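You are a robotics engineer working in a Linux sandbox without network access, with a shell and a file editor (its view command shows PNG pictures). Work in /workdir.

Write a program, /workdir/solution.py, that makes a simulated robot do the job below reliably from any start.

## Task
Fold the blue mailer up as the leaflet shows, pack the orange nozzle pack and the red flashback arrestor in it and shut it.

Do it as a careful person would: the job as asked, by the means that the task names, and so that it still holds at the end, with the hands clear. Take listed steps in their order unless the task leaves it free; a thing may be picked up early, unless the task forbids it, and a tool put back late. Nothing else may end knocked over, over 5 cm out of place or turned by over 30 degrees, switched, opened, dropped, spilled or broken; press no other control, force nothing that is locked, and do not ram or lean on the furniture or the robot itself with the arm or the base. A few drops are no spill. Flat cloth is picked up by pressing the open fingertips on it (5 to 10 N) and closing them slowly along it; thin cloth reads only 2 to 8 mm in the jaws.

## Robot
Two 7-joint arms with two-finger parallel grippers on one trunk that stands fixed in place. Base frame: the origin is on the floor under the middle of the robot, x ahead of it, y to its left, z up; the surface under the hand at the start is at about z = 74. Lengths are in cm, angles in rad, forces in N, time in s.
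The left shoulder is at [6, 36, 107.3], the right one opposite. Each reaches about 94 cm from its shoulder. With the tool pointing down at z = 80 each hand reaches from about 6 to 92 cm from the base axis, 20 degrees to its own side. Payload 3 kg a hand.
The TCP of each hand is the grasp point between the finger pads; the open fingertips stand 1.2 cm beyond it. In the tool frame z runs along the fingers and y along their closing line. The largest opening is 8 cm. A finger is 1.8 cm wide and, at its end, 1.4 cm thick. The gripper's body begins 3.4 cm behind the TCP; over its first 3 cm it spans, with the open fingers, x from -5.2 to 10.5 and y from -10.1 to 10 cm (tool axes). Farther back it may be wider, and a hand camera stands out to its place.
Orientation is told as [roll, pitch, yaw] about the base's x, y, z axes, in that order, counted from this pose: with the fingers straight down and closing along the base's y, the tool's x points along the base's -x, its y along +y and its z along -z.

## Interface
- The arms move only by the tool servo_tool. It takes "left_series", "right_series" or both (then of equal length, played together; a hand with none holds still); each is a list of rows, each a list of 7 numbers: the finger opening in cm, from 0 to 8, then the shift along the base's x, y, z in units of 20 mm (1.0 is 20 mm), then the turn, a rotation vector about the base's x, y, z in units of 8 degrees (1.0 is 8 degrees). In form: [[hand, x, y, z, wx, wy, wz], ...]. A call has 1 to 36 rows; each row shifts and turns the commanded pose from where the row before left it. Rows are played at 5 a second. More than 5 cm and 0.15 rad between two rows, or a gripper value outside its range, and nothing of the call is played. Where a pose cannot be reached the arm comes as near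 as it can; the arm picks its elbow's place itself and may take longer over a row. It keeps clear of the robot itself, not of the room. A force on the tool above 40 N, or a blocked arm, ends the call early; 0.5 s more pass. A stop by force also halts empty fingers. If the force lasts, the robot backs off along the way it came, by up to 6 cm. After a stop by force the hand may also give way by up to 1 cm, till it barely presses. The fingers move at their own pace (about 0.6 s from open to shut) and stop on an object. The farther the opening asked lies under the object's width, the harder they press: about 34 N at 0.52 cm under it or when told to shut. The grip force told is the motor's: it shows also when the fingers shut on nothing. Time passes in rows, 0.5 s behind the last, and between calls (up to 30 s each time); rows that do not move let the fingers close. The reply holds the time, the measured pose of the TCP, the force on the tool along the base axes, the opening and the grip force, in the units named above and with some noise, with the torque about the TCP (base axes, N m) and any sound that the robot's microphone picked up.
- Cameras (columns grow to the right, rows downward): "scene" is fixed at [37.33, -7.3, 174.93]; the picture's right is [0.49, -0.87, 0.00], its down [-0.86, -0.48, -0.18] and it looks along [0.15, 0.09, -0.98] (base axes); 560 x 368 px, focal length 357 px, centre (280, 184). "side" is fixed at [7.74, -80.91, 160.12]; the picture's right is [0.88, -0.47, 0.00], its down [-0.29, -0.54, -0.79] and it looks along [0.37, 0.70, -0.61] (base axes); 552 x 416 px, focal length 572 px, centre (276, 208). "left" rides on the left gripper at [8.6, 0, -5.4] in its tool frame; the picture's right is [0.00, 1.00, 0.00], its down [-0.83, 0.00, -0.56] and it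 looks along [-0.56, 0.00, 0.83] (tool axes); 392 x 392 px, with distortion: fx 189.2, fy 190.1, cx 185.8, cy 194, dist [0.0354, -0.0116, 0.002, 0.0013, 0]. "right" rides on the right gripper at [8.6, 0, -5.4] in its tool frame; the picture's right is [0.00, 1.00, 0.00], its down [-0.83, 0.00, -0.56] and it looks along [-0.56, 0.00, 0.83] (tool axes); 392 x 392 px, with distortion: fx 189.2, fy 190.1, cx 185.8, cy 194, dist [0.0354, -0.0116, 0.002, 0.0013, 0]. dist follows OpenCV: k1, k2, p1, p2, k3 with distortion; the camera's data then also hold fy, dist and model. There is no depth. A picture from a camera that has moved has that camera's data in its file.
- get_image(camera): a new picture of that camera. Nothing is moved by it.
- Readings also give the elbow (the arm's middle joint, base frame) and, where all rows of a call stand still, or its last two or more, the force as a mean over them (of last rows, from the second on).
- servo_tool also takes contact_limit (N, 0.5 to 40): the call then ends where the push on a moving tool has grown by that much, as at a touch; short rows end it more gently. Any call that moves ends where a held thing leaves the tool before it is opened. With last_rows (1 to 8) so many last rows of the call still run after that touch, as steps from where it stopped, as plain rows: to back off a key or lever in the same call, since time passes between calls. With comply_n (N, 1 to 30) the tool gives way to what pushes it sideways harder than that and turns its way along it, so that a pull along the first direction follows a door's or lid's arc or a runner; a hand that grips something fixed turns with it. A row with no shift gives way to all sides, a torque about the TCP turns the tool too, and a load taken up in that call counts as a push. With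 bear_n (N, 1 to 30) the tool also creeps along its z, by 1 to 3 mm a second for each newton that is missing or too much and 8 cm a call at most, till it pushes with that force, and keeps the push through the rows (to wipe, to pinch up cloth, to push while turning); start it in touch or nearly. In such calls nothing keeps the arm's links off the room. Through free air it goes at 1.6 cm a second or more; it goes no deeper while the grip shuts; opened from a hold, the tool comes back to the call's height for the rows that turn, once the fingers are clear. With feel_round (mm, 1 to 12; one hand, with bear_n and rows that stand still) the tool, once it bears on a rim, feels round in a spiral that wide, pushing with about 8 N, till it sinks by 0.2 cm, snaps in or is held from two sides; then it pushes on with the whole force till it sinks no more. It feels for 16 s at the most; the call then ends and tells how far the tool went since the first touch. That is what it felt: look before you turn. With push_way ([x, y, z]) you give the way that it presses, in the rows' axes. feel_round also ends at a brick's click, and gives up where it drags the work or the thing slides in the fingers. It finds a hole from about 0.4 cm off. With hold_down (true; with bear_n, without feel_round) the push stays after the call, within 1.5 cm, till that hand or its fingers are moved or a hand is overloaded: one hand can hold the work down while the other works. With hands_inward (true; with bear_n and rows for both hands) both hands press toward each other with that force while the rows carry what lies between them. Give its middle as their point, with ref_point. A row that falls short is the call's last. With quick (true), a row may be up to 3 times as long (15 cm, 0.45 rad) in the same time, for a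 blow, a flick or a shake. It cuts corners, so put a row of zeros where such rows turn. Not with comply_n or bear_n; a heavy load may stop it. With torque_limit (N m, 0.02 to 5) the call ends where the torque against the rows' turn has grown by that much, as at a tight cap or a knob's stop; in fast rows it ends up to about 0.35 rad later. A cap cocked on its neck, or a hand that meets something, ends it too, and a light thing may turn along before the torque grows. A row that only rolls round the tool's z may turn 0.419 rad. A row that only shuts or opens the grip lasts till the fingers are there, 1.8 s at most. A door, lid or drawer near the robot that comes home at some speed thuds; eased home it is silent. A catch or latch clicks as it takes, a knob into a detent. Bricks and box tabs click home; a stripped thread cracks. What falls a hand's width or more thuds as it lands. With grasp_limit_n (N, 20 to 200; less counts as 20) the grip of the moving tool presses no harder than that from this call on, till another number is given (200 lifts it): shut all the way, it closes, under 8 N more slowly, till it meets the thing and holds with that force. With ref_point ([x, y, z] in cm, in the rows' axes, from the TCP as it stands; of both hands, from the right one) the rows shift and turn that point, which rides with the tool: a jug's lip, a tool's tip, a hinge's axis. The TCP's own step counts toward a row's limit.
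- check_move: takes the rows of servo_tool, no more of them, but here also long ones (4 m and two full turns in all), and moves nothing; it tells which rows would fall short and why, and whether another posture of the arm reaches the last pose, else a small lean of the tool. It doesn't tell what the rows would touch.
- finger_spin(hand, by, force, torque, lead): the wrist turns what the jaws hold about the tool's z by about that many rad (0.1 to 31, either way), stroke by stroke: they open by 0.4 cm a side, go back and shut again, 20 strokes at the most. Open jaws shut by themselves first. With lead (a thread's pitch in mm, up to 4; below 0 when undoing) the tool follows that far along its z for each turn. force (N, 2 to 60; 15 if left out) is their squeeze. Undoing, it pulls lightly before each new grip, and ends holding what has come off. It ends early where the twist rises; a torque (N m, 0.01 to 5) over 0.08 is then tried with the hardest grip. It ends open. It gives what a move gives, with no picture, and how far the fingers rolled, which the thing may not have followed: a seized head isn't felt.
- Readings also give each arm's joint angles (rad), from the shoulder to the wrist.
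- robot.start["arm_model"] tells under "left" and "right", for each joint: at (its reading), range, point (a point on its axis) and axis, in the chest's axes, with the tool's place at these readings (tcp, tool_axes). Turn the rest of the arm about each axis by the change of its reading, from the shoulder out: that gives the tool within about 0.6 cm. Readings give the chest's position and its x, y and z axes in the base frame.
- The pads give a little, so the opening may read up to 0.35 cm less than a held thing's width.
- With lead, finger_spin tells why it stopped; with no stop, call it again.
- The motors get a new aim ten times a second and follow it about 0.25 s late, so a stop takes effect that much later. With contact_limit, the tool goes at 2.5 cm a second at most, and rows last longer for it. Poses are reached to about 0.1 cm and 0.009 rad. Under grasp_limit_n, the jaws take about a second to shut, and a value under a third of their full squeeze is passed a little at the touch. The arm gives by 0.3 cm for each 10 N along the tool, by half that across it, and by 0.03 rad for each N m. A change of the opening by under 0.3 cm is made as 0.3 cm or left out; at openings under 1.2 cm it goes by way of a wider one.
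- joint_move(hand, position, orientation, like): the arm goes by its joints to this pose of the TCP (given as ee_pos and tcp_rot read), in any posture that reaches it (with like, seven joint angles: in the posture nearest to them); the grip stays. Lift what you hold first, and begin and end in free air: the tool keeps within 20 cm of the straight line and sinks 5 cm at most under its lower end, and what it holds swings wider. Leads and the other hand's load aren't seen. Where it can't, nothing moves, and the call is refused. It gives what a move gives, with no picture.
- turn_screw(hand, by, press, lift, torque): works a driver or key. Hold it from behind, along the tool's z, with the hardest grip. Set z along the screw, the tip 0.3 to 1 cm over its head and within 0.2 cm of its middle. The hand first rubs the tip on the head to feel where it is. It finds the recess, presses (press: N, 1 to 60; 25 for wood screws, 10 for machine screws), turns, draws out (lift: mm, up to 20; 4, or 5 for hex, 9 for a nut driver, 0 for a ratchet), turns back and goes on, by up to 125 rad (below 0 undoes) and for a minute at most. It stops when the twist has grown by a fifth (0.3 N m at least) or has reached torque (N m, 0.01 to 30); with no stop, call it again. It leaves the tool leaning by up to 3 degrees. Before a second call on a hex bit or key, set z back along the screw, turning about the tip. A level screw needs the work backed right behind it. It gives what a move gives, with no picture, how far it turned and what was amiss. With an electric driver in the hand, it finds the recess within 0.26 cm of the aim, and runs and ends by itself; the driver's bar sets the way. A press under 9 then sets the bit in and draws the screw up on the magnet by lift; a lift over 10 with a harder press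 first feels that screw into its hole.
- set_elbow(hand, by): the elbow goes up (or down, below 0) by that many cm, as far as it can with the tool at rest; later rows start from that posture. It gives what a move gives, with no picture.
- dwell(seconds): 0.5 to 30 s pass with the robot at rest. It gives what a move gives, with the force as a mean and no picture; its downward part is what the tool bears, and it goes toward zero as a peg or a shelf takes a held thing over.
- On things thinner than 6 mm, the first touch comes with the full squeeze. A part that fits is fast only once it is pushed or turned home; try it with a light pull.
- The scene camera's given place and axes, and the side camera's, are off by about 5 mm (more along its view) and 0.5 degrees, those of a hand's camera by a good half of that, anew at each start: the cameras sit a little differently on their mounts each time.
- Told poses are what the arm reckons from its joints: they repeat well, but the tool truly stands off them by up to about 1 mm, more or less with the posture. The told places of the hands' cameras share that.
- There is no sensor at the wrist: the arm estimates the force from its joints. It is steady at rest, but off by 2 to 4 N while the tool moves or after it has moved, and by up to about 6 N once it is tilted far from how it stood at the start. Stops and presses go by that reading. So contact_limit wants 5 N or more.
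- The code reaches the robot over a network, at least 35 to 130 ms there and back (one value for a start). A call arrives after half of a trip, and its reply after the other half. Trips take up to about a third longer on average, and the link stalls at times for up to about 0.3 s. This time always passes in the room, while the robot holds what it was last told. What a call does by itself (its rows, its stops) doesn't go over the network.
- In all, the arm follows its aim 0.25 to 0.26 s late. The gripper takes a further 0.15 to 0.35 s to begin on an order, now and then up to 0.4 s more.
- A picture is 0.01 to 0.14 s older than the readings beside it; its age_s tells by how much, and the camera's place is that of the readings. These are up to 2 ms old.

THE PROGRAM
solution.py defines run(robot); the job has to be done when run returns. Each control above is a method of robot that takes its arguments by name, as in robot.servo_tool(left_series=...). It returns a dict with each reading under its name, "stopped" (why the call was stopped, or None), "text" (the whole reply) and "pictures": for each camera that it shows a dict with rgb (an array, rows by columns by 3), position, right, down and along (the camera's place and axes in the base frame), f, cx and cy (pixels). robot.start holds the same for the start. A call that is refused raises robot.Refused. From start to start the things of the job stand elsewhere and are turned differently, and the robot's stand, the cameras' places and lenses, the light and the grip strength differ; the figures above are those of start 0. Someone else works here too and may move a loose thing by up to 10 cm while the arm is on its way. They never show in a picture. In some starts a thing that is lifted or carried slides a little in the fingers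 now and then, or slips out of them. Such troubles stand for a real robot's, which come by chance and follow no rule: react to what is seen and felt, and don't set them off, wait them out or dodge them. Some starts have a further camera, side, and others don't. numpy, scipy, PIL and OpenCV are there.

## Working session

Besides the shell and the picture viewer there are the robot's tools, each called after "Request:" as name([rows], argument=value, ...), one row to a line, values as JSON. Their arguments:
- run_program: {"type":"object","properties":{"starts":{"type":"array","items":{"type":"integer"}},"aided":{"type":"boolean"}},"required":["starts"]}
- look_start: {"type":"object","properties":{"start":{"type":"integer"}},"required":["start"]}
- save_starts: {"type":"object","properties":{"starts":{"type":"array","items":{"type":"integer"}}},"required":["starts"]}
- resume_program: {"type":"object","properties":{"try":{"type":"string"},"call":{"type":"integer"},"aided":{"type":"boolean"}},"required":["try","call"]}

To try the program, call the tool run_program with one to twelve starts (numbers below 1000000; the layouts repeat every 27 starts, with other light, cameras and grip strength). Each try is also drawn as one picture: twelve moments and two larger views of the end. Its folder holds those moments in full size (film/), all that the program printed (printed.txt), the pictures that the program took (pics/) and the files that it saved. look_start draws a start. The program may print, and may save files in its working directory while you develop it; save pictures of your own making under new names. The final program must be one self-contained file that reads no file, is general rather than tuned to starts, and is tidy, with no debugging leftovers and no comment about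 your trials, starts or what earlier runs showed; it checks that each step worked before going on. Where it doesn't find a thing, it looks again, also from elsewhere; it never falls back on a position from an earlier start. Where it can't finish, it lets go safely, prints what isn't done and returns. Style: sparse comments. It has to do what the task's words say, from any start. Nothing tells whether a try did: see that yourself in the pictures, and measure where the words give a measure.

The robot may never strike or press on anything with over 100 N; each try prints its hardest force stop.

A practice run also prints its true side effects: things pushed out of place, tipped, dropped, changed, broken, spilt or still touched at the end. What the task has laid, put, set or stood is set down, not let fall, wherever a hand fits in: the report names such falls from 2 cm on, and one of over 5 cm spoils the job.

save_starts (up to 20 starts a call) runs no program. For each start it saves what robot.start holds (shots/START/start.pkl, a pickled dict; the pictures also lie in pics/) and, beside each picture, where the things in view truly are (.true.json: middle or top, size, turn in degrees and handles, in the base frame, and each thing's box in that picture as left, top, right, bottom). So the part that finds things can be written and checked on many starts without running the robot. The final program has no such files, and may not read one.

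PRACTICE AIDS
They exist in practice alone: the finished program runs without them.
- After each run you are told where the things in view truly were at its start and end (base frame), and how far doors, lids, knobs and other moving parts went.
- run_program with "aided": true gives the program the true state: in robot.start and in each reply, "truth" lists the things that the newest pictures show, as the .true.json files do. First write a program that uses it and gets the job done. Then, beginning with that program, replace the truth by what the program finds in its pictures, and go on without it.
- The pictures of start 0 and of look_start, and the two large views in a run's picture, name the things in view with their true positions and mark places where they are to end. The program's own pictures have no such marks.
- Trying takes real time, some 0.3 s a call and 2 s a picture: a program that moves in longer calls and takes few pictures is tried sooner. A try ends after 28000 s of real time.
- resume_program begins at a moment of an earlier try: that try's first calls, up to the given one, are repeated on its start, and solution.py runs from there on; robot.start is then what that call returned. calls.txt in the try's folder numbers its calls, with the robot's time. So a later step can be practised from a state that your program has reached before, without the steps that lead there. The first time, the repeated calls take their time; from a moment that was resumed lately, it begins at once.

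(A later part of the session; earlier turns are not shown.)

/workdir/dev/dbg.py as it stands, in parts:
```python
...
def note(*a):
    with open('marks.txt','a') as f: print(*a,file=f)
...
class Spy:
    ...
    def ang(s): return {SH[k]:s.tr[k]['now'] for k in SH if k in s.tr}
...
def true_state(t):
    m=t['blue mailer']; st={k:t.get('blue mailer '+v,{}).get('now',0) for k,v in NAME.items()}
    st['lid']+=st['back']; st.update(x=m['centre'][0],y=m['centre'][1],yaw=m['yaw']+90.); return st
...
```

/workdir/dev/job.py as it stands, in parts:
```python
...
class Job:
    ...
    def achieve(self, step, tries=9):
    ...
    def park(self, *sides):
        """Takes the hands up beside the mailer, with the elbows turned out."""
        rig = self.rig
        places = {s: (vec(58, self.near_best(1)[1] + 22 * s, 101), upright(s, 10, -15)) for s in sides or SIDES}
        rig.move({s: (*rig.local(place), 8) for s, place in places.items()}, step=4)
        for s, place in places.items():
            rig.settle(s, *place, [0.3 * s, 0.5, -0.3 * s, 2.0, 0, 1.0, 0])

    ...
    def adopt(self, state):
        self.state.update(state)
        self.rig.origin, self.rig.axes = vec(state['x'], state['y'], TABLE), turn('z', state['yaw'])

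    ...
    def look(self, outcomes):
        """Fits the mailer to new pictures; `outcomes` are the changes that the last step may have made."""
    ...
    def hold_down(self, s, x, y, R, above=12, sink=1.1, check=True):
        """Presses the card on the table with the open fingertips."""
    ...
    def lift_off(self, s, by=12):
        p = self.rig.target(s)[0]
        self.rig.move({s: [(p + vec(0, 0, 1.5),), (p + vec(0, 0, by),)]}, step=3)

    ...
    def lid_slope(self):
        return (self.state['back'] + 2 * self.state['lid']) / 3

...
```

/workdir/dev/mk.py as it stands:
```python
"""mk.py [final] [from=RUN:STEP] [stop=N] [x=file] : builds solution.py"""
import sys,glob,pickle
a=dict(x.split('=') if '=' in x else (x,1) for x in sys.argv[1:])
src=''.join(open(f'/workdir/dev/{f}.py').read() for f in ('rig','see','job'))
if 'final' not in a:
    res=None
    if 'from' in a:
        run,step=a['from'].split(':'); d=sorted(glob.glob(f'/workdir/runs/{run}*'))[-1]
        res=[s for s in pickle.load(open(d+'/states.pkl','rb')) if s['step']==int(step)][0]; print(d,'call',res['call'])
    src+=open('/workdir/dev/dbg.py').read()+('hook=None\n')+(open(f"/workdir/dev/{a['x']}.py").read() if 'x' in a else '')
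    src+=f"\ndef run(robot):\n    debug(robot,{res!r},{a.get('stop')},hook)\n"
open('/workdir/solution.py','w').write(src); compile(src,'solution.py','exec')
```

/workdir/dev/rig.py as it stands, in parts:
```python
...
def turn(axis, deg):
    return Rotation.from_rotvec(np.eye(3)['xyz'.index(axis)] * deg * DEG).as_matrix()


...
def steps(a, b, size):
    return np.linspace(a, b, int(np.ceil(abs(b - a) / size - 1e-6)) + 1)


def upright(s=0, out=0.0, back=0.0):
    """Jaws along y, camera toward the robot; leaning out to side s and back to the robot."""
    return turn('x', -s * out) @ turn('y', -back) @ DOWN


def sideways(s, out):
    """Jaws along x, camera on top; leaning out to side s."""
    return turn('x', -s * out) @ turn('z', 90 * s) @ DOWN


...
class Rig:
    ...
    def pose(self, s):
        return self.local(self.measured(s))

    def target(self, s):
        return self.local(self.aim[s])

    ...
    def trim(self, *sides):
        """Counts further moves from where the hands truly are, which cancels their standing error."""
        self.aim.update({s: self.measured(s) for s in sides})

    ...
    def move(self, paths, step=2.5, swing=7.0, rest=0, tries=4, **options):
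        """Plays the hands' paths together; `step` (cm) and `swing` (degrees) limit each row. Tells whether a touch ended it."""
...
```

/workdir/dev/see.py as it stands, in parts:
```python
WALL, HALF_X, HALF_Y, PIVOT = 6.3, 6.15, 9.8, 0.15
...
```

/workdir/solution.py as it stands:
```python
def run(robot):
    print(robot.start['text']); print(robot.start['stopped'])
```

Request:
resume_program(try="074_start1002", call=47)

```text
start 1002: the program ran to its end; ended at 84 s after 0 calls; force stops 0; side effects: mailer is still touched; mailer right side is still touched; mailer right roll is still touched; picture: runs/077_start1002/film.png
truly, at the start (base frame, cm): blue mailer middle [47.5, 8.0, 74.1], turned -90.0 degrees; orange nozzle pack middle [55.3, 45.9, 74.9], turned 146.0 degrees; blue mailer inside top [47.9, 8.0, 74.3], turned -90.0 degrees; red flashback arrestor middle [54.7, -21.5, 75.0], turned -62.0 degrees; blue mailer right outer wall middle [47.5, -5.0, 74.1], turned to 0.0 degrees (shut 90.0, open 0.0); blue mailer right wall top middle [47.5, -8.5, 74.1], turned to 0.0 degrees (shut 90.0, open 0.0); blue mailer right inner wall middle [47.5, -11.9, 74.1], turned to 0.0 degrees (shut 90.0, open 0.0); blue mailer right back ear middle [56.7, -4.2, 74.1], turned to 0.0 degrees (shut 90.0, open 0.0); blue mailer right front ear middle [38.3, -4.2, 74.1], turned to -0.0 degrees (shut 90.0, open 0.0); blue mailer back wall middle [56.8, 8.0, 74.1], turned to -0.0 degrees (shut 90.0, open 0.0); blue mailer front wall middle [38.2, 8.0, 74.1], turned to 0.0 degrees (shut 90.0, open 0.0); blue mailer right lid wing middle [66.0, -3.0, 74.1], turned to 0.0 degrees (shut 90.0, open 0.0); blue mailer lid middle [65.9, 8.0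, 74.1], turned to -0.0 degrees (shut 90.0, open 0.0); blue mailer left inner wall middle [47.5, 27.9, 74.1], turned to 0.0 degrees (shut 90.0, open 0.0); blue mailer left back ear middle [56.7, 20.3, 74.1], turned to 0.0 degrees (shut 90.0, open 0.0); blue mailer left wall top middle [47.5, 24.5, 74.1], turned to 0.0 degrees (shut 90.0, open 0.0)
truly, at the end (base frame, cm): blue mailer middle [47.3, 8.1, 74.1], turned -89.0 degrees; orange nozzle pack middle [55.3, 45.9, 74.9], turned 146.0 degrees; blue mailer inside top [47.7, 8.1, 74.3], turned -89.0 degrees; red flashback arrestor middle [58.6, -29.2, 75.0], turned -62.0 degrees; blue mailer right outer wall middle [47.5, -4.9, 74.1], turned to -0.0 degrees (shut 90.0, open 0.0); blue mailer right wall top middle [47.5, -8.4, 74.1], turned to 0.2 degrees (shut 90.0, open 0.0); blue mailer right inner wall middle [47.5, -11.8, 74.2], turned to -0.0 degrees (shut 90.0, open 0.0); blue mailer right back ear middle [56.6, -4.0, 74.1], turned to 0.0 degrees (shut 90.0, open 0.0); blue mailer right front ear middle [38.3, -4.2, 74.2], turned to 0.0 degrees (shut 90.0, open 0.0); blue mailer back wall middle [56.6, 8.2, 74.1], turned to 0.0 degrees (shut 90.0, open 0.0); blue mailer front wall middle [38.0, 8.0, 74.2], turned to 0.1 degrees (shut 90.0, open 0.0); blue mailer right lid wing middle [65.9, -2.7, 75.4], turned to 0.0 degrees (shut 90.0, open 0.0); blue mailer lid middle [65.6, 8.3, 75.3], turned to 11.5 degrees (shut 90.0, open 0.0); blue mailer left outer wall middle [47.2, 21.1, 74.2], turned to 0.0 degrees (shut 90.0, open 0.0); blue mailer left back ear middle [56.3, 20.4, 74.2], turned to 0.0 degrees (shut 90.0, open 0.0); blue mailer left front ear middle [38.0, 20.2, 74.2], turned to 0.0 degrees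 (shut 90.0, open 0.0)
truly, parts that move: blue mailer right outer wall turns from 90 (shut) to 0 (open) degrees: 0 at the start, 0 to 0 on the way, -0 at the end; blue mailer right wall top turns from 90 (shut) to 0 (open) degrees: 0 at the start, 0 to 0.2 on the way, 0.2 at the end; blue mailer right inner wall turns from 90 (shut) to 0 (open) degrees: 0 at the start, 0 to 0 on the way, -0 at the end; blue mailer right back ear turns from 90 (shut) to 0 (open) degrees: 0 at the start, 0 to 0 on the way, 0 at the end; blue mailer right front ear turns from 90 (shut) to 0 (open) degrees: -0 at the start, -0 to -0 on the way, 0 at the end; blue mailer back wall turns from 90 (shut) to 0 (open) degrees: -0 at the start, -0 to -0 on the way, 0 at the end; blue mailer front wall turns from 90 (shut) to 0 (open) degrees: 0 at the start, 0 to 0.1 on the way, 0.1 at the end; blue mailer right lid wing turns from 90 (shut) to 0 (open) degrees: 0 at the start, 0 to 0 on the way, 0 at the end
clock: 83.6
left_ee_pos: [57.96, 30.06, 101.0]
left_tcp_rot: [-0.18, 0.253, -0.047]
left_wrist_force: [-0.7, 0.3, 0.7]
left_ft_torque: [-0.05, -0.19, -0.01]
left_grip_width: 7.98
left_grip_force: 0.0
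left_joint angles: [0.545, 0.152, -0.511, 2.026, 0.262, 1.251, -0.11]
left_elbow: [18.29, 33.28, 137.5]
right_ee_pos: [47.45, -2.91, 75.55]
right_tcp_rot: [-0.002, 0.084, 0.014]
right_wrist_force: [-6.3, -3.7, 18.3]
right_ft_torque: [0.16, -0.31, 0.04]
right_grip_width: 7.98
right_grip_force: 0.2
right_joint angles: [0.333, 0.597, 0.297, 2.192, -0.274, 0.461, 0.824]
right_elbow: [28.19, -25.81, 129.01]
right joints allow a turn about the tool's z of: [2.094, -5.061]
chest position: [-0.05, -0.02, 107.29]
chest axes: [[1.0, 0.0, 0.0004], [0.0, 1.0, 0.0001], [-0.0004, -0.0001, 1.0]]
stops so far: 1, the hardest at 40 N
None
```

```bash
cd /workdir; sed -n 1,60p dev/see.py; cat > dev/x_prime.py <<'E'
def prime(self):
    rig = self.rig
    self.hold_down(RIGHT, -4.2, 3.5, upright(back=22), sink=1.2)
    R = turn('z', 25) @ sideways(LEFT, 35)
    corner = tip(R, 0, vec(-0.95, -0.3, -1))
    def at(a, push=None, lift=0.07):
        r = 17.0 - (push or np.interp(a, (0, 10, 30, 66), (0.8, 0.9, 1.6, 1.8)))
        return vec(HALF_X + r * cos(a), 10.4, lift + (r + PIVOT) * sin(a)) - corner, R, 0
    def tell(w):
        note('     ',w,'corner',rig.pose(LEFT)[0]+corner,'aim',rig.target(LEFT)[0]+corner,'F',rig.reading['left_wrist_force'],rig.reading['right_wrist_force'],rig.robot.ang().get('Lid'))
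    first = max(self.lid_slope() - 2, 0)
    rig.move({LEFT: [(at(first, -1, 14)[0] + vec(-4, 6, 0), R, 0), at(first, -1, 3)]}, step=4)
    rig.move({LEFT: at(first, -0.7, 0.6)}, step=1, rest=1); rig.trim(LEFT); tell('above')
    if first<3:
        for h in (0.1,-0.1,-0.3,-0.5,-0.1):
            rig.move({LEFT: at(first, -0.7, h)}, step=0.1, rest=3); tell(f'h{h}')
    else: rig.move({LEFT: at(first, -0.7, 0.05)}, step=0.1, rest=3)
    for push in (0.01,0.4,0.8):
        rig.move({LEFT: at(first, push, -0.1)}, step=0.1, rest=2); tell(f'push{push}')
    for a in (1,2,4,6,10,20):
        rig.move({LEFT: at(first+a)}, step=0.6, rest=1); tell(f'a{a}')
    rig.move({LEFT: [at(a) for a in steps(first + 20, 66, 4)]}, step=1.2); tell('top')
    rig.move({LEFT: [at(a) for a in steps(62, 38, 4)] + [at(34, -1.2), (at(34, -1.5)[0] + vec(0, 9, 3),)]}, step=1.5)
    self.lift_off(RIGHT)
def hook(job):
    Job.prime_back_wall=prime
    Job.achieve.__defaults__=(3,)
E
python3 dev/mk.py stop=1 x=x_prime
```

```text
WALL, HALF_X, HALF_Y, PIVOT = 6.3, 6.15, 9.8, 0.15
LID, LID_Y = 11.9, 8.7
LID_HINGE = vec(HALF_X, 0, PIVOT + WALL)
POSE = ['x', 'y', 'yaw']
STRIDE = {'x': 0.3, 'y': 0.3, 'yaw': 1.0}
EARS = [(name, s) for s in SIDES for name in ('front ear', 'back ear')]

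# `shape` holds the corners of an item's coloured part, as it lies along x.
Item = namedtuple('Item', 'name side length width orange shape')
ITEMS = (Item('nozzle pack', LEFT, 8.5, 4.2, True, np.array([(x, y, z) for x in (-4.25, 4.25) for y in (-2.1, 2.1) for z in (0, 1.9)])),
         Item('flashback arrestor', RIGHT, 8.7, 2.2, False,
              np.array([(x, 0.9 * cos(a), 0.95 + 0.9 * sin(a)) for x in (-1.8, 1.8) for a in range(0, 360, 30)])))


class Panel:
    """A convex piece of the flat blank; x points to the lid, y to the left, and folds count upward."""

    def __init__(self, parent, hinge, axis, outline):
        self.parent, self.hinge, self.axis = parent, vec(*hinge, 0), vec(*axis, 0)
        self.corners = np.array([(x, y, 0.0) for x, y in outline])
        self.edges = np.roll(self.corners, -1, 0) - self.corners
        normals = np.cross(self.edges, [0, 0, 1]) / np.linalg.norm(self.edges, axis=1)[:, None]
        self.normals = normals * np.sign(normals[0] @ (self.corners[0] - self.corners.mean(0)))
        self.reach = (self.normals * self.corners).sum(1)

    def covers(self, points):
        return (points @ self.normals.T <= self.reach).all(1)


def blank():
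    def band(*half):
        return list(half) + [(x, -y) for x, y in half[::-1]]

    panels = {'floor': Panel(None, (0, 0), (0, 0), band((-HALF_X, HALF_Y), (HALF_X, HALF_Y))),
              'front': Panel('floor', (-HALF_X, 0), (0, 1), band((-12.45, 9.5), (-HALF_X, 9.5))),
              'back': Panel('floor', (HALF_X, 0), (0, -1), band((HALF_X, 9.5), (12.45, 9.5))),
              'lid': Panel('back', (12.45, 0), (0, -1), band((12.45, LID_Y), (24.35, LID_Y))),
              'tuck': Panel('lid', (24.35, 0), (0, -1), band((24.35, 8.3), (28.6, 8.25), (29.6, 7.55), (30.05, 6.6)))}
    ear = [(6.45, 9.5), (6.45, 14.7), (6.9, 15.25), (10.7, 15.25), (12.1, 12.55), (12.2, 9.5)]
    for s in SIDES:
        for name, parent, outline in (
                ('front ear', 'front', [(-x, y) for x, y in ear]),
                ('back ear', 'back', ear),
                ('outer', 'floor', [(-6.25, HALF_Y), (-6.25, 16.1), (6.25, 16.1), (6.25, HALF_Y)]),
                ('top', ('outer', s), [(-5.9, 16.1), (-5.9, 16.8), (5.9, 16.8), (5.9, 16.1)]),
                ('inner', ('top', s), [(-5.9, 16.8), (-5.6, 22.95), (5.6, 22.95), (5.9, 16.8)]),
                ('wing', 'lid', [(12.8, LID_Y), (13.1, 10.2), (14.75, 12.2), (17.6, 14.1), (21.85, 14.15), (23.8, LID_Y)])):
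            panels[name, s] = Panel(parent, (0, s * outline[0][1]), (s, 0), [(x, s * y) for x, y in outline])
    return panels


PANELS = blank()


def rim_points():
    """Points along the panels' outlines: panel number, place, outward direction, and whether the edge is a cut one."""
    rows = []
    for i, panel in enumerate(PANELS.values()):
```

Request:
run_program(starts=[1010,174], aided=true)

```text
start 1010: the program ran to its end; ended at 82 s after 45 calls; force stops 0; side effects: none; picture: runs/078_start1010/film.png
truly, at the start (base frame, cm): blue mailer middle [52.5, 8.0, 74.1], turned -90.0 degrees; orange nozzle pack middle [59.2, 41.4, 74.9], turned 6.0 degrees; blue mailer inside top [52.9, 8.0, 74.3], turned -90.0 degrees; red flashback arrestor middle [62.7, -22.8, 75.0], turned -110.0 degrees; blue mailer right inner wall middle [52.5, -11.9, 74.1], turned to 0.0 degrees (shut 90.0, open 0.0); blue mailer right wall top middle [52.5, -8.5, 74.1], turned to 0.0 degrees (shut 90.0, open 0.0); blue mailer right outer wall middle [52.5, -5.0, 74.1], turned to 0.0 degrees (shut 90.0, open 0.0); blue mailer right back ear middle [61.7, -4.2, 74.1], turned to 0.0 degrees (shut 90.0, open 0.0); blue mailer left inner wall middle [52.5, 27.9, 74.1], turned to 0.0 degrees (shut 90.0, open 0.0); blue mailer left wall top middle [52.5, 24.5, 74.1], turned to 0.0 degrees (shut 90.0, open 0.0); blue mailer left front ear middle [43.3, 20.2, 74.1], turned to -0.0 degrees (shut 90.0, open 0.0); blue mailer left outer wall middle [52.5, 21.0, 74.1], turned to 0.0 degrees (shut 90.0, open 0.0); blue mailer right front ear middle [43.3, -4.2, 74.1], turned to -0.0 degrees (shut 90.0, open 0.0); blue mailer right lid wing middle [71.0, -3.0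, 74.1], turned to 0.0 degrees (shut 90.0, open 0.0); blue mailer left back ear middle [61.7, 20.2, 74.1], turned to 0.0 degrees (shut 90.0, open 0.0); blue mailer back wall middle [61.8, 8.0, 74.1], turned to -0.0 degrees (shut 90.0, open 0.0)
truly, at the end (base frame, cm): blue mailer middle [52.3, 8.0, 74.2], turned -90.0 degrees; orange nozzle pack middle [59.2, 41.4, 74.9], turned 6.0 degrees; blue mailer inside top [52.7, 8.0, 74.3], turned -90.0 degrees; red flashback arrestor middle [62.6, -26.4, 75.0], turned -110.0 degrees; blue mailer left inner wall middle [52.2, 27.9, 74.2], turned to -0.0 degrees (shut 90.0, open 0.0); blue mailer right inner wall middle [52.4, -11.9, 74.2], turned to -0.0 degrees (shut 90.0, open 0.0); blue mailer left wall top middle [52.2, 24.5, 74.2], turned to -0.0 degrees (shut 90.0, open 0.0); blue mailer right wall top middle [52.4, -8.5, 74.2], turned to -0.0 degrees (shut 90.0, open 0.0); blue mailer left front ear middle [43.1, 20.2, 74.2], turned to 0.0 degrees (shut 90.0, open 0.0); blue mailer right front ear middle [43.2, -4.3, 74.2], turned to 0.0 degrees (shut 90.0, open 0.0); blue mailer left outer wall middle [52.2, 21.0, 74.2], turned to 0.0 degrees (shut 90.0, open 0.0); blue mailer right outer wall middle [52.4, -5.0, 74.2], turned to 0.1 degrees (shut 90.0, open 0.0); blue mailer left back ear middle [61.4, 20.3, 74.6], turned to 0.0 degrees (shut 90.0, open 0.0); blue mailer right back ear middle [61.5, -4.2, 74.6], turned to -0.0 degrees (shut 90.0, open 0.0); blue mailer front wall middle [43.0, 8.0, 74.2], turned to 0.4 degrees (shut 90.0, open 0.0); blue mailer left lid wing middle [70.0, 19.2, 77.9], turned to 1.2 degrees (shut 90.0, open 0.0)
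truly, parts that move: blue mailer right inner wall turns from 90 (shut) to 0 (open) degrees: 0 at the start, 0 to 0 on the way, -0 at the end; blue mailer right wall top turns from 90 (shut) to 0 (open) degrees: 0 at the start, 0 to 0 on the way, -0 at the end; blue mailer right outer wall turns from 90 (shut) to 0 (open) degrees: 0 at the start, 0 to 0.1 on the way, 0.1 at the end; blue mailer right back ear turns from 90 (shut) to 0 (open) degrees: 0 at the start, 0 to 0 on the way, -0 at the end; blue mailer left inner wall turns from 90 (shut) to 0 (open) degrees: 0 at the start, 0 to 0 on the way, -0 at the end; blue mailer left wall top turns from 90 (shut) to 0 (open) degrees: 0 at the start, 0 to 0 on the way, -0 at the end; blue mailer left front ear turns from 90 (shut) to 0 (open) degrees: -0 at the start, -0 to -0 on the way, 0 at the end; blue mailer left outer wall turns from 90 (shut) to 0 (open) degrees: 0 at the start, 0 to 0 on the way, 0 at the end

start 174: the program ran to its end; ended at 105 s after 58 calls; force stops 0; side effects: none; picture: runs/078_start174/film.png
truly, at the start (base frame, cm): blue mailer middle [53.3, 8.1, 74.1], turned -90.0 degrees; orange nozzle pack middle [60.6, 40.2, 74.9], turned 165.0 degrees; blue mailer inside top [53.7, 8.1, 74.3], turned -90.0 degrees; red flashback arrestor middle [63.0, -29.8, 75.0], turned -168.0 degrees; blue mailer left front ear middle [44.0, 20.2, 74.1], turned to -0.0 degrees (shut 90.0, open 0.0); blue mailer left outer wall middle [53.2, 21.1, 74.1], turned to 0.0 degrees (shut 90.0, open 0.0); blue mailer left wall top middle [53.2, 24.6, 74.1], turned to 0.0 degrees (shut 90.0, open 0.0); blue mailer left inner wall middle [53.2, 28.0, 74.1], turned to 0.0 degrees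 (shut 90.0, open 0.0); blue mailer right inner wall middle [53.4, -11.8, 74.1], turned to 0.0 degrees (shut 90.0, open 0.0); blue mailer right wall top middle [53.4, -8.4, 74.1], turned to 0.0 degrees (shut 90.0, open 0.0); blue mailer front wall middle [44.0, 8.0, 74.1], turned to 0.0 degrees (shut 90.0, open 0.0); blue mailer left back ear middle [62.4, 20.4, 74.1], turned to 0.0 degrees (shut 90.0, open 0.0); blue mailer right outer wall middle [53.4, -4.9, 74.1], turned to 0.0 degrees (shut 90.0, open 0.0); blue mailer right front ear middle [44.2, -4.2, 74.1], turned to -0.0 degrees (shut 90.0, open 0.0); blue mailer right back ear middle [62.5, -4.1, 74.1], turned to 0.0 degrees (shut 90.0, open 0.0); blue mailer back wall middle [62.6, 8.1, 74.1], turned to -0.0 degrees (shut 90.0, open 0.0)
truly, at the end (base frame, cm): blue mailer middle [53.0, 8.2, 74.1], turned -89.0 degrees; orange nozzle pack middle [60.6, 40.2, 74.9], turned 165.0 degrees; blue mailer inside top [53.4, 8.2, 74.3], turned -89.0 degrees; red flashback arrestor middle [63.0, -29.8, 75.0], turned -168.0 degrees; blue mailer left inner wall middle [52.7, 28.1, 74.2], turned to -0.0 degrees (shut 90.0, open 0.0); blue mailer left wall top middle [52.7, 24.7, 74.2], turned to -0.0 degrees (shut 90.0, open 0.0); blue mailer right inner wall middle [53.4, -11.7, 74.2], turned to -0.0 degrees (shut 90.0, open 0.0); blue mailer right wall top middle [53.4, -8.3, 74.2], turned to -0.0 degrees (shut 90.0, open 0.0); blue mailer right front ear middle [44.1, -4.2, 74.2], turned to 0.0 degrees (shut 90.0, open 0.0); blue mailer left front ear middle [43.6, 20.3, 74.2], turned to 0.0 degrees (shut 90.0, open 0.0); blue mailer left outer wall middle [52.8, 21.2, 74.2], turned to 0.0 degrees (shut 90.0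, open 0.0); blue mailer right outer wall middle [53.3, -4.8, 74.2], turned to 0.0 degrees (shut 90.0, open 0.0); blue mailer left back ear middle [61.9, 20.6, 74.7], turned to 0.0 degrees (shut 90.0, open 0.0); blue mailer right back ear middle [62.4, -3.9, 74.7], turned to 0.0 degrees (shut 90.0, open 0.0); blue mailer front wall middle [43.8, 8.0, 74.2], turned to 0.9 degrees (shut 90.0, open 0.0); blue mailer left lid wing middle [70.5, 19.6, 78.3], turned to 1.3 degrees (shut 90.0, open 0.0)
truly, parts that move: blue mailer left front ear turns from 90 (shut) to 0 (open) degrees: -0 at the start, -0 to -0 on the way, 0 at the end; blue mailer left outer wall turns from 90 (shut) to 0 (open) degrees: 0 at the start, 0 to 0 on the way, 0 at the end; blue mailer left wall top turns from 90 (shut) to 0 (open) degrees: 0 at the start, 0 to 0 on the way, -0 at the end; blue mailer left inner wall turns from 90 (shut) to 0 (open) degrees: 0 at the start, 0 to 0 on the way, -0 at the end; blue mailer right inner wall turns from 90 (shut) to 0 (open) degrees: 0 at the start, 0 to 0 on the way, -0 at the end; blue mailer right wall top turns from 90 (shut) to 0 (open) degrees: 0 at the start, 0 to 0 on the way, -0 at the end; blue mailer front wall turns from 90 (shut) to 0 (open) degrees: 0 at the start, 0 to 0.9 on the way, 0.9 at the end; blue mailer left back ear turns from 90 (shut) to 0 (open) degrees: 0 at the start, 0 to 0 on the way, 0 at the end
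```

```bash
cd /workdir; for s in 1010 174; do grep -vE "survey|close|slide|has_moved" runs/078_start$s/marks.txt | cut -c1-170; done
```

```text
[0] start @52.5,8.0,-0.1 y0 ora[ 6.7 33.4  0.8] y6 t0 red[ 10.2 -30.8   0.9] y-110 t0
== 0 lift the lid off the table call 6 clock 6 real 9
      above corner [23.93 10.34  0.56] aim [23.93 10.34  0.56] F [-0.3, -2.8, 0.1] [-0.6, -3.0, 16.2] -0.0
      h0.1 corner [23.87 10.42  0.07] aim [23.85 10.4   0.1 ] F [-0.3, -2.0, -0.4] [-0.4, -2.8, 16.3] -0.0
      h-0.1 corner [23.83 10.39 -0.13] aim [23.85 10.4  -0.1 ] F [-0.2, -2.3, -0.1] [-0.4, -2.9, 16.1] -0.0
      h-0.3 corner [23.83 10.39 -0.15] aim [23.85 10.4  -0.3 ] F [-1.0, -1.7, 2.7] [-0.2, -2.6, 16.0] -0.0
      h-0.5 corner [23.83 10.39 -0.15] aim [23.85 10.4  -0.5 ] F [-2.8, -1.7, 7.0] [0.1, -2.5, 15.8] -0.0
      h-0.1 corner [23.82 10.38 -0.13] aim [23.85 10.4  -0.1 ] F [0.0, -2.0, -0.1] [-0.3, -2.8, 16.1] -0.0
      push0.01 corner [23.17 10.43 -0.1 ] aim [23.14 10.4  -0.1 ] F [0.8, -1.7, -0.7] [-0.4, -2.8, 16.3] -0.0
      push0.4 corner [23.   10.51  0.05] aim [22.75 10.4  -0.1 ] F [7.2, -1.2, 0.4] [-2.9, -2.2, 16.7] 0.2
      push0.8 corner [22.73 10.64  0.11] aim [22.35 10.4  -0.1 ] F [11.6, 0.8, -1.1] [-5.4, -2.4, 17.2] 0.3
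      a1 corner [22.69 10.67  0.57] aim [22.34 10.4   0.36] F [10.4, 0.2, -0.5] [-6.2, -2.5, 17.3] 1.7
[35] - @52.2,8.1,-0.1 y1
      a2 corner [22.69 10.64  0.81] aim [22.32 10.4   0.64] F [11.4, -0.2, 0.0] [-6.3, -2.4, 17.3] 2.1
[36] - B=3 Lid=4
      a4 corner [22.62 10.62  1.45] aim [22.27 10.4   1.21] F [11.2, 1.0, 0.4] [-6.3, -2.5, 17.5] 3.5
[37] - lW=3
      a6 corner [22.55 10.64  2.  ] aim [22.2  10.4   1.77] F [11.7, -0.3, 0.6] [-6.3, -2.2, 17.0] 5.0
[38] - B=6 Lid=7
      a10 corner [22.25 10.62  3.13] aim [22.01 10.4   2.89] F [9.1, -0.3, 0.6] [-6.6, -2.4, 17.3] 6.9
[39] - B=10 Lid=16 lW=9
      a20 corner [21.32 10.63  5.84] aim [20.95 10.4   5.51] F [11.0, -1.4, 2.2] [-6.7, -2.5, 17.5] 15.7
[40] - B=34 Lid=50
      top corner [12.29 10.47 14.09] aim [12.33 10.4  14.09] F [2.4, -1.3, -0.5] [-4.5, -1.5, 16.6] 49.8
[41] - B=8 lW=1
[42] lift_off:649 Lid=19
   look:596 share 0.82 n2 0.8s x-0.12 y-0.12 yaw+0.50 B9(8) Lid28(28)
== end call 45 clock 82 real 124 F=0 B=8 Lid=19 T=-0 lFe=0 lBe=0 lO=0 lT=-0 lI=-0 lW=1 rFe=0 rBe=-0 rO=0 rT=-0 rI=-0 rW=0
[0] start @53.3,8.1,-0.1 y0 ora[ 7.3 32.1  0.8] y165 t0 red[  9.7 -37.9   0.9] y-168 t0
== 0 lift the lid off the table call 6 clock 6 real 9
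      above corner [23.8  10.4   0.53] aim [23.8  10.4   0.53] F [1.0, 0.4, 1.5] [-2.5, -0.7, 13.9] -0.0
      h0.1 corner [23.89 10.41  0.06] aim [23.85 10.4   0.1 ] F [1.1, 0.4, 2.2] [-2.7, -0.8, 14.0] -0.0
      h-0.1 corner [23.88 10.39 -0.09] aim [23.85 10.4  -0.1 ] F [1.1, 0.0, 2.7] [-2.6, -0.5, 14.0] -0.0
      h-0.3 corner [23.89 10.4  -0.09] aim [23.85 10.4  -0.3 ] F [-1.6, -0.6, 5.8] [-2.4, -0.3, 13.8] -0.0
      h-0.5 corner [23.88 10.39 -0.09] aim [23.85 10.4  -0.5 ] F [-1.2, 0.2, 9.1] [-2.2, -0.4, 13.6] -0.0
      h-0.1 corner [23.88 10.39 -0.09] aim [23.85 10.4  -0.1 ] F [2.1, 0.0, 3.9] [-2.5, -0.4, 14.0] -0.0
      push0.01 corner [23.23 10.44 -0.06] aim [23.14 10.4  -0.1 ] F [3.2, 0.8, 3.9] [-2.4, -0.5, 14.0] -0.0
      push0.4 corner [22.99 10.43 -0.07] aim [22.75 10.4  -0.1 ] F [9.1, 1.5, 2.0] [-3.2, -1.0, 14.4] -0.0
      push0.8 corner [22.76 10.69 -0.06] aim [22.35 10.4  -0.1 ] F [13.2, 3.2, 0.6] [-5.6, -2.0, 15.1] 0.0
      a1 corner [22.7  10.64  0.41] aim [22.34 10.4   0.36] F [12.4, 2.9, 1.4] [-5.7, -2.0, 13.7] 0.9
      a2 corner [22.68 10.67  0.68] aim [22.32 10.4   0.64] F [12.1, 3.2, 1.6] [-5.6, -2.1, 13.4] 1.6
[25] - B=3 Lid=3
      a4 corner [22.66 10.63  1.29] aim [22.27 10.4   1.21] F [12.8, 3.3, 0.5] [-5.9, -2.1, 13.5] 2.6
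[26] - lW=3
      a6 corner [22.54 10.68  1.88] aim [22.2  10.4   1.77] F [13.1, 3.0, 1.3] [-6.1, -2.4, 13.6] 4.2
[27] - B=6 Lid=6
      a10 corner [22.3  10.64  2.93] aim [22.01 10.4   2.89] F [9.3, 2.9, 1.6] [-6.4, -2.2, 13.6] 6.1
[28] - B=10 Lid=15 lW=8
      a20 corner [21.32 10.66  5.71] aim [20.95 10.4   5.51] F [12.8, 1.7, 4.1] [-6.8, -2.4, 13.6] 15.4
[29] - B=-0 Lid=11 lW=-0
      top corner [12.36 10.45 14.08] aim [12.33 10.4  14.09] F [1.5, 0.0, 0.4] [-5.3, -1.4, 12.8] 11.3
   look:596 share 0.88 n2 0.8s x-0.04 y+0.10 yaw+0.23 B-0(-0) Lid12(11)
      above corner [23.67 10.4   2.41] aim [23.67 10.4   2.41] F [0.3, 0.6, 1.7] [-1.3, -1.8, 13.2] 11.5
      push0.01 corner [23.06 10.37  1.52] aim [23.06 10.4   1.61] F [1.3, 0.8, 0.8] [-1.1, -1.7, 13.3] 11.5
      push0.4 corner [22.81 10.44  1.64] aim [22.67 10.4   1.57] F [4.4, 0.0, 2.1] [-1.4, -1.8, 13.4] 12.1
[46] - @53.0,8.2,-0.1 y1
      push0.8 corner [22.57 10.62  1.69] aim [22.27 10.4   1.53] F [9.2, 0.7, 3.0] [-3.4, -1.7, 13.6] 12.2
[47] - Lid=15
      a1 corner [22.44 10.63  2.15] aim [22.17 10.4   1.98] F [8.7, 1.3, 2.5] [-3.3, -1.9, 13.7] 14.8
      a2 corner [22.39 10.63  2.41] aim [22.13 10.4   2.26] F [8.3, 1.7, 2.6] [-3.3, -1.6, 13.5] 16.1
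[49] - Lid=19 lW=3
      a4 corner [22.22 10.62  2.92] aim [22.02 10.4   2.82] F [6.5, 2.4, 1.6] [-4.0, -2.8, 14.0] 18.9
[50] - Lid=22
      a6 corner [22.06 10.65  3.46] aim [21.85 10.4   3.36] F [6.4, 1.1, 2.1] [-4.0, -2.8, 14.2] 21.9
[51] - Lid=28 lW=6
      a10 corner [21.56 10.62  4.5 ] aim [21.45 10.4   4.42] F [6.1, 2.0, 2.4] [-4.1, -2.7, 13.9] 27.7
[52] - B=4 Lid=36
      a20 corner [20.23 10.62  6.96] aim [20.16 10.4   6.89] F [5.4, 2.6, 2.4] [-4.0, -2.5, 14.0] 36.2
[53] - B=38 Lid=46
      top corner [12.21 10.44 14.02] aim [12.33 10.4  14.09] F [2.9, 0.9, 0.4] [-2.9, -2.6, 13.5] 45.5
[54] - B=10 lW=1
[55] lift_off:649 Lid=18
   look:596 share 0.82 n2 0.8s x-0.03 y+0.07 yaw+0.43 B11(10) Lid29(29)
== end call 58 clock 105 real 175 F=1 B=10 Lid=18 T=-0 lFe=0 lBe=0 lO=0 lT=-0 lI=-0 lW=1 rFe=0 rBe=0 rO=0 rT=-0 rI=-0 rW=-0
```

```bash
cd /workdir; cat > dev/x_drag.py <<'E'
def hook(job):
    self=job; rig=job.rig
    job.loose=['back','lid']
    def drag(name,s,shift,yaw,sink,**o):
        self.park()
        t0=true_state(rig.robot.tr); ok='ok'
        try:
            self.hold_down(s, 0.8, 11 * s, upright(back=-5), sink=sink, check=False)
            F=rig.reading[HAND[s]+'_wrist_force']
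            held = rig.target(s)
            self.adopt(dict(x=self.state['x']+shift[0],y=self.state['y']+shift[1],yaw=self.state['yaw']+yaw))
            rig.move({s: held}, rest=1, **o)
            if 'bear_n' in o: rig.trim(s)
        except Trouble: ok='STOP'
        self.lift_off(s); self.look([])
        t1=true_state(rig.robot.tr)
        note('DRAG',name,s,ok,F,'asked',shift,yaw,'got',[round(t1[k]-t0[k],1) for k in POSE])
    for name,sink,o in (('old',1.3,dict(step=0.7,swing=2)),('slow',1.3,dict(step=0.2,swing=0.6)),('light',1.0,dict(step=0.4,swing=1)),('bear',1.0,dict(step=0.5,swing=1,bear_n=10,push_way=[0,0,-1]))):
        drag(name,RIGHT,(3,-1),-2,sink,**o); drag(name,LEFT,(-1,3),4,sink,**o); drag(name,RIGHT,(-2,-2),-2,sink,**o)
E
python3 dev/mk.py stop=0 x=x_drag
```

```text
(no output)
```

Request:
run_program(starts=[1002,174], aided=true)

```text
start 1002: the program ran to its end; ended at 193 s after 128 calls; force stops 2, the hardest at 40 N; side effects: none; picture: runs/079_start1002/film.png
truly, at the start (base frame, cm): blue mailer middle [47.5, 8.0, 74.1], turned -90.0 degrees; orange nozzle pack middle [55.3, 45.9, 74.9], turned 146.0 degrees; blue mailer inside top [47.9, 8.0, 74.3], turned -90.0 degrees; red flashback arrestor middle [54.7, -21.5, 75.0], turned -62.0 degrees; blue mailer right outer wall middle [47.5, -5.0, 74.1], turned to 0.0 degrees (shut 90.0, open 0.0); blue mailer right wall top middle [47.5, -8.5, 74.1], turned to 0.0 degrees (shut 90.0, open 0.0); blue mailer right inner wall middle [47.5, -11.9, 74.1], turned to 0.0 degrees (shut 90.0, open 0.0); blue mailer right back ear middle [56.7, -4.2, 74.1], turned to 0.0 degrees (shut 90.0, open 0.0); blue mailer right front ear middle [38.3, -4.2, 74.1],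 turned to -0.0 degrees (shut 90.0, open 0.0); blue mailer back wall middle [56.8, 8.0, 74.1], turned to -0.0 degrees (shut 90.0, open 0.0); blue mailer front wall middle [38.2, 8.0, 74.1], turned to 0.0 degrees (shut 90.0, open 0.0); blue mailer right lid wing middle [66.0, -3.0, 74.1], turned to 0.0 degrees (shut 90.0, open 0.0); blue mailer lid middle [65.9, 8.0, 74.1], turned to -0.0 degrees (shut 90.0, open 0.0); blue mailer left inner wall middle [47.5, 27.9, 74.1], turned to 0.0 degrees (shut 90.0, open 0.0); blue mailer left back ear middle [56.7, 20.3, 74.1], turned to 0.0 degrees (shut 90.0, open 0.0); blue mailer left wall top middle [47.5, 24.5, 74.1], turned to 0.0 degrees (shut 90.0, open 0.0)
truly, at the end (base frame, cm): blue mailer middle [43.9, 8.8, 74.2], turned -87.0 degrees; orange nozzle pack middle [55.3, 45.9, 74.9], turned 146.0 degrees; blue mailer inside top [44.2, 8.9, 74.3], turned -87.0 degrees; red flashback arrestor middle [54.7, -21.5, 75.0], turned -62.0 degrees; blue mailer right inner wall middle [45.1, -11.0, 74.2], turned to 0.0 degrees (shut 90.0, open 0.0); blue mailer left inner wall middle [42.6, 28.7, 74.2], turned to 0.1 degrees (shut 90.0, open 0.0); blue mailer left wall top middle [42.8, 25.3, 74.2], turned to -0.1 degrees (shut 90.0, open 0.0); blue mailer right wall top middle [44.9, -7.6, 74.1], turned to 0.0 degrees (shut 90.0, open 0.0); blue mailer left outer wall middle [43.1, 21.8, 74.2], turned to 0.0 degrees (shut 90.0, open 0.0); blue mailer right outer wall middle [44.6, -4.1, 74.2], turned to -0.0 degrees (shut 90.0, open 0.0); blue mailer right front ear middle [35.4, -3.9, 74.2], turned to 0.0 degrees (shut 90.0, open 0.0); blue mailer left front ear middle [34.0, 20.5, 74.2], turned to 0.0 degrees (shut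 90.0, open 0.0); blue mailer left back ear middle [52.3, 21.6, 74.2], turned to 0.2 degrees (shut 90.0, open 0.0); blue mailer right back ear middle [53.7, -2.8, 74.2], turned to 0.0 degrees (shut 90.0, open 0.0); blue mailer front wall middle [34.6, 8.3, 74.2], turned to 0.1 degrees (shut 90.0, open 0.0); blue mailer left lid wing middle [61.7, 21.0, 74.2], turned to 0.1 degrees (shut 90.0, open 0.0)
truly, parts that move: blue mailer right outer wall turns from 90 (shut) to 0 (open) degrees: 0 at the start, 0 to 0.1 on the way, -0 at the end; blue mailer right wall top turns from 90 (shut) to 0 (open) degrees: 0 at the start, 0 to 0.4 on the way, 0 at the end; blue mailer right inner wall turns from 90 (shut) to 0 (open) degrees: 0 at the start, 0 to 0.1 on the way, 0 at the end; blue mailer right back ear turns from 90 (shut) to 0 (open) degrees: 0 at the start, 0 to 0 on the way, 0 at the end; blue mailer right front ear turns from 90 (shut) to 0 (open) degrees: -0 at the start, -0 to -0 on the way, 0 at the end; blue mailer back wall turns from 90 (shut) to 0 (open) degrees: -0 at the start, -0 to -0 on the way, -0 at the end; blue mailer front wall turns from 90 (shut) to 0 (open) degrees: 0 at the start, 0 to 0.1 on the way, 0.1 at the end; blue mailer right lid wing turns from 90 (shut) to 0 (open) degrees: 0 at the start, 0 to 0.2 on the way, 0.2 at the end

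start 174: the program ran to its end; ended at 194 s after 127 calls; force stops 1, the hardest at 40 N; side effects: none; picture: runs/079_start174/film.png
truly, at the start (base frame, cm): blue mailer middle [53.3, 8.1, 74.1], turned -90.0 degrees; orange nozzle pack middle [60.6, 40.2, 74.9], turned 165.0 degrees; blue mailer inside top [53.7, 8.1, 74.3], turned -90.0 degrees; red flashback arrestor middle [63.0, -29.8, 75.0], turned -168.0 degrees; blue mailer left front ear middle [44.0, 20.2, 74.1], turned to -0.0 degrees (shut 90.0, open 0.0); blue mailer left outer wall middle [53.2, 21.1, 74.1], turned to 0.0 degrees (shut 90.0, open 0.0); blue mailer left wall top middle [53.2, 24.6, 74.1], turned to 0.0 degrees (shut 90.0, open 0.0); blue mailer left inner wall middle [53.2, 28.0, 74.1], turned to 0.0 degrees (shut 90.0, open 0.0); blue mailer right inner wall middle [53.4, -11.8, 74.1], turned to 0.0 degrees (shut 90.0, open 0.0); blue mailer right wall top middle [53.4, -8.4, 74.1], turned to 0.0 degrees (shut 90.0, open 0.0); blue mailer front wall middle [44.0, 8.0, 74.1], turned to 0.0 degrees (shut 90.0, open 0.0); blue mailer left back ear middle [62.4, 20.4, 74.1], turned to 0.0 degrees (shut 90.0, open 0.0); blue mailer right outer wall middle [53.4, -4.9, 74.1], turned to 0.0 degrees (shut 90.0, open 0.0); blue mailer right front ear middle [44.2, -4.2, 74.1], turned to -0.0 degrees (shut 90.0, open 0.0); blue mailer right back ear middle [62.5, -4.1, 74.1], turned to 0.0 degrees (shut 90.0, open 0.0); blue mailer back wall middle [62.6, 8.1, 74.1], turned to -0.0 degrees (shut 90.0, open 0.0)
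truly, at the end (base frame, cm): blue mailer middle [51.9, 7.9, 74.1], turned -85.0 degrees; orange nozzle pack middle [60.6, 40.2, 74.9], turned 165.0 degrees; blue mailer inside top [52.3, 7.9, 74.3], turned -85.0 degrees; red flashback arrestor middle [63.0, -29.8, 75.0], turned -168.0 degrees; blue mailer left inner wall middle [50.2, 27.7, 74.2], turned to 0.1 degrees (shut 90.0, open 0.0); blue mailer right front ear middle [43.8, -5.1, 74.2], turned to 0.0 degrees (shut 90.0, open 0.0); blue mailer left wall top middle [50.5, 24.3, 74.2], turned to -0.0 degrees (shut 90.0, open 0.0); blue mailer right inner wall middle [53.6, -11.9, 74.2], turned to 0.0 degrees (shut 90.0, open 0.0); blue mailer left front ear middle [41.7, 19.3, 74.2], turned to 0.0 degrees (shut 90.0, open 0.0); blue mailer right wall top middle [53.3, -8.5, 74.2], turned to 0.0 degrees (shut 90.0, open 0.0); blue mailer left outer wall middle [50.8, 20.8, 74.2], turned to 0.0 degrees (shut 90.0, open 0.0); blue mailer right outer wall middle [53.0, -5.1, 74.2], turned to 0.0 degrees (shut 90.0, open 0.0); blue mailer left back ear middle [60.0, 20.9, 74.2], turned to 0.2 degrees (shut 90.0, open 0.0); blue mailer right back ear middle [62.1, -3.5, 74.2], turned to 0.2 degrees (shut 90.0, open 0.0); blue mailer front wall middle [42.7, 7.1, 74.2], turned to 0.1 degrees (shut 90.0, open 0.0); blue mailer back wall middle [61.2, 8.7, 74.1], turned to -0.0 degrees (shut 90.0, open 0.0)
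truly, parts that move: blue mailer left front ear turns from 90 (shut) to 0 (open) degrees: -0 at the start, -0 to -0 on the way, 0 at the end; blue mailer left outer wall turns from 90 (shut) to 0 (open) degrees: 0 at the start, 0 to 0.1 on the way, 0 at the end; blue mailer left wall top turns from 90 (shut) to 0 (open) degrees: 0 at the start, -0.2 to 0.3 on the way, -0 at the end; blue mailer left inner wall turns from 90 (shut) to 0 (open) degrees: 0 at the start, 0 to 0.2 on the way, 0.1 at the end; blue mailer right inner wall turns from 90 (shut) to 0 (open) degrees: 0 at the start, 0 to 0 on the way, 0 at the end; blue mailer right wall top turns from 90 (shut) to 0 (open) degrees: 0 at the start, 0 to 0.3 on the way, 0 at the end; blue mailer front wall turns from 90 (shut) to 0 (open) degrees: 0 at the start, 0 to 0.2 on the way, 0.1 at the end; blue mailer left back ear turns from 90 (shut) to 0 (open) degrees: 0 at the start, 0 to 0.2 on the way, 0.2 at the end
```

```bash
cd /workdir; for s in 1002 174; do grep -E "DRAG|TROUBLE" runs/079_start$s/marks.txt | cut -c1-170; done
```

```text
TROUBLE - stopped in row 2 (right hand): the force on the tool passed its limit at 40 N (the readings are from after the stop); the commanded pose is now the measured one
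DRAG old -1 STOP [-7.4, -4.9, 20.8] asked (3, -1) -2 got [0.3, 0.0, 0.0]
DRAG old 1 ok [-7.6, 3.5, 21.7] asked (-1, 3) 4 got [-0.8, 1.8, 2.0]
DRAG old -1 ok [-5.5, -5.3, 18.3] asked (-2, -2) -2 got [-1.5, -1.1, -1.0]
TROUBLE - stopped in row 10 (right hand): the force on the tool passed its limit at 40 N (the readings are from after the stop); the commanded pose is now the measured on
DRAG slow -1 STOP [-6.3, -5.8, 18.7] asked (3, -1) -2 got [1.4, -0.3, 0.0]
DRAG slow 1 ok [-6.5, 4.8, 24.3] asked (-1, 3) 4 got [-0.9, 2.2, 2.0]
DRAG slow -1 ok [-6.4, -3.6, 20.1] asked (-2, -2) -2 got [-1.7, -1.7, -1.0]
DRAG light -1 ok [-4.7, -3.9, 12.1] asked (3, -1) -2 got [2.2, -0.7, 0.0]
DRAG light 1 ok [-2.2, 2.6, 15.0] asked (-1, 3) 4 got [-0.8, 1.8, 2.0]
DRAG light -1 ok [-3.0, -1.6, 11.4] asked (-2, -2) -2 got [-1.4, -1.1, -2.0]
DRAG bear -1 ok [-1.7, -3.1, 10.4] asked (3, -1) -2 got [1.7, -0.6, 2.0]
DRAG bear 1 ok [-4.7, 4.0, 15.6] asked (-1, 3) 4 got [-0.8, 1.7, 1.0]
DRAG bear -1 ok [-3.1, -3.2, 9.8] asked (-2, -2) -2 got [-1.3, -1.2, -2.0]
TROUBLE - stopped in row 6 (right hand): the force on the tool passed its limit at 40 N (the readings are from after the stop); the commanded pose is now the measured one
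DRAG old -1 STOP [-8.0, -5.1, 19.4] asked (3, -1) -2 got [1.6, -0.4, 1.0]
DRAG old 1 ok [-8.6, 3.5, 22.7] asked (-1, 3) 4 got [-0.6, 1.7, 2.0]
DRAG old -1 ok [-7.1, -1.7, 18.4] asked (-2, -2) -2 got [-1.5, -1.3, -2.0]
DRAG slow -1 ok [-5.8, -2.6, 19.1] asked (3, -1) -2 got [2.2, -0.7, 1.0]
DRAG slow 1 ok [-4.6, 5.2, 19.5] asked (-1, 3) 4 got [-0.9, 2.2, 2.0]
DRAG slow -1 ok [-6.4, -3.2, 19.0] asked (-2, -2) -2 got [-1.7, -1.8, -2.0]
DRAG light -1 ok [-4.1, -2.3, 13.6] asked (3, -1) -2 got [2.1, -0.6, 1.0]
DRAG light 1 ok [-0.8, -1.0, 9.8] asked (-1, 3) 4 got [-0.8, 1.8, 2.0]
DRAG light -1 ok [-3.7, -2.8, 13.5] asked (-2, -2) -2 got [-1.7, -1.3, -1.0]
DRAG bear -1 ok [-3.9, -2.0, 12.1] asked (3, -1) -2 got [2.0, -0.6, 1.0]
DRAG bear 1 ok [-3.2, 2.4, 10.8] asked (-1, 3) 4 got [-0.8, 1.8, 1.0]
DRAG bear -1 ok [-4.5, -3.8, 12.7] asked (-2, -2) -2 got [-1.3, -1.0, -1.0]
```

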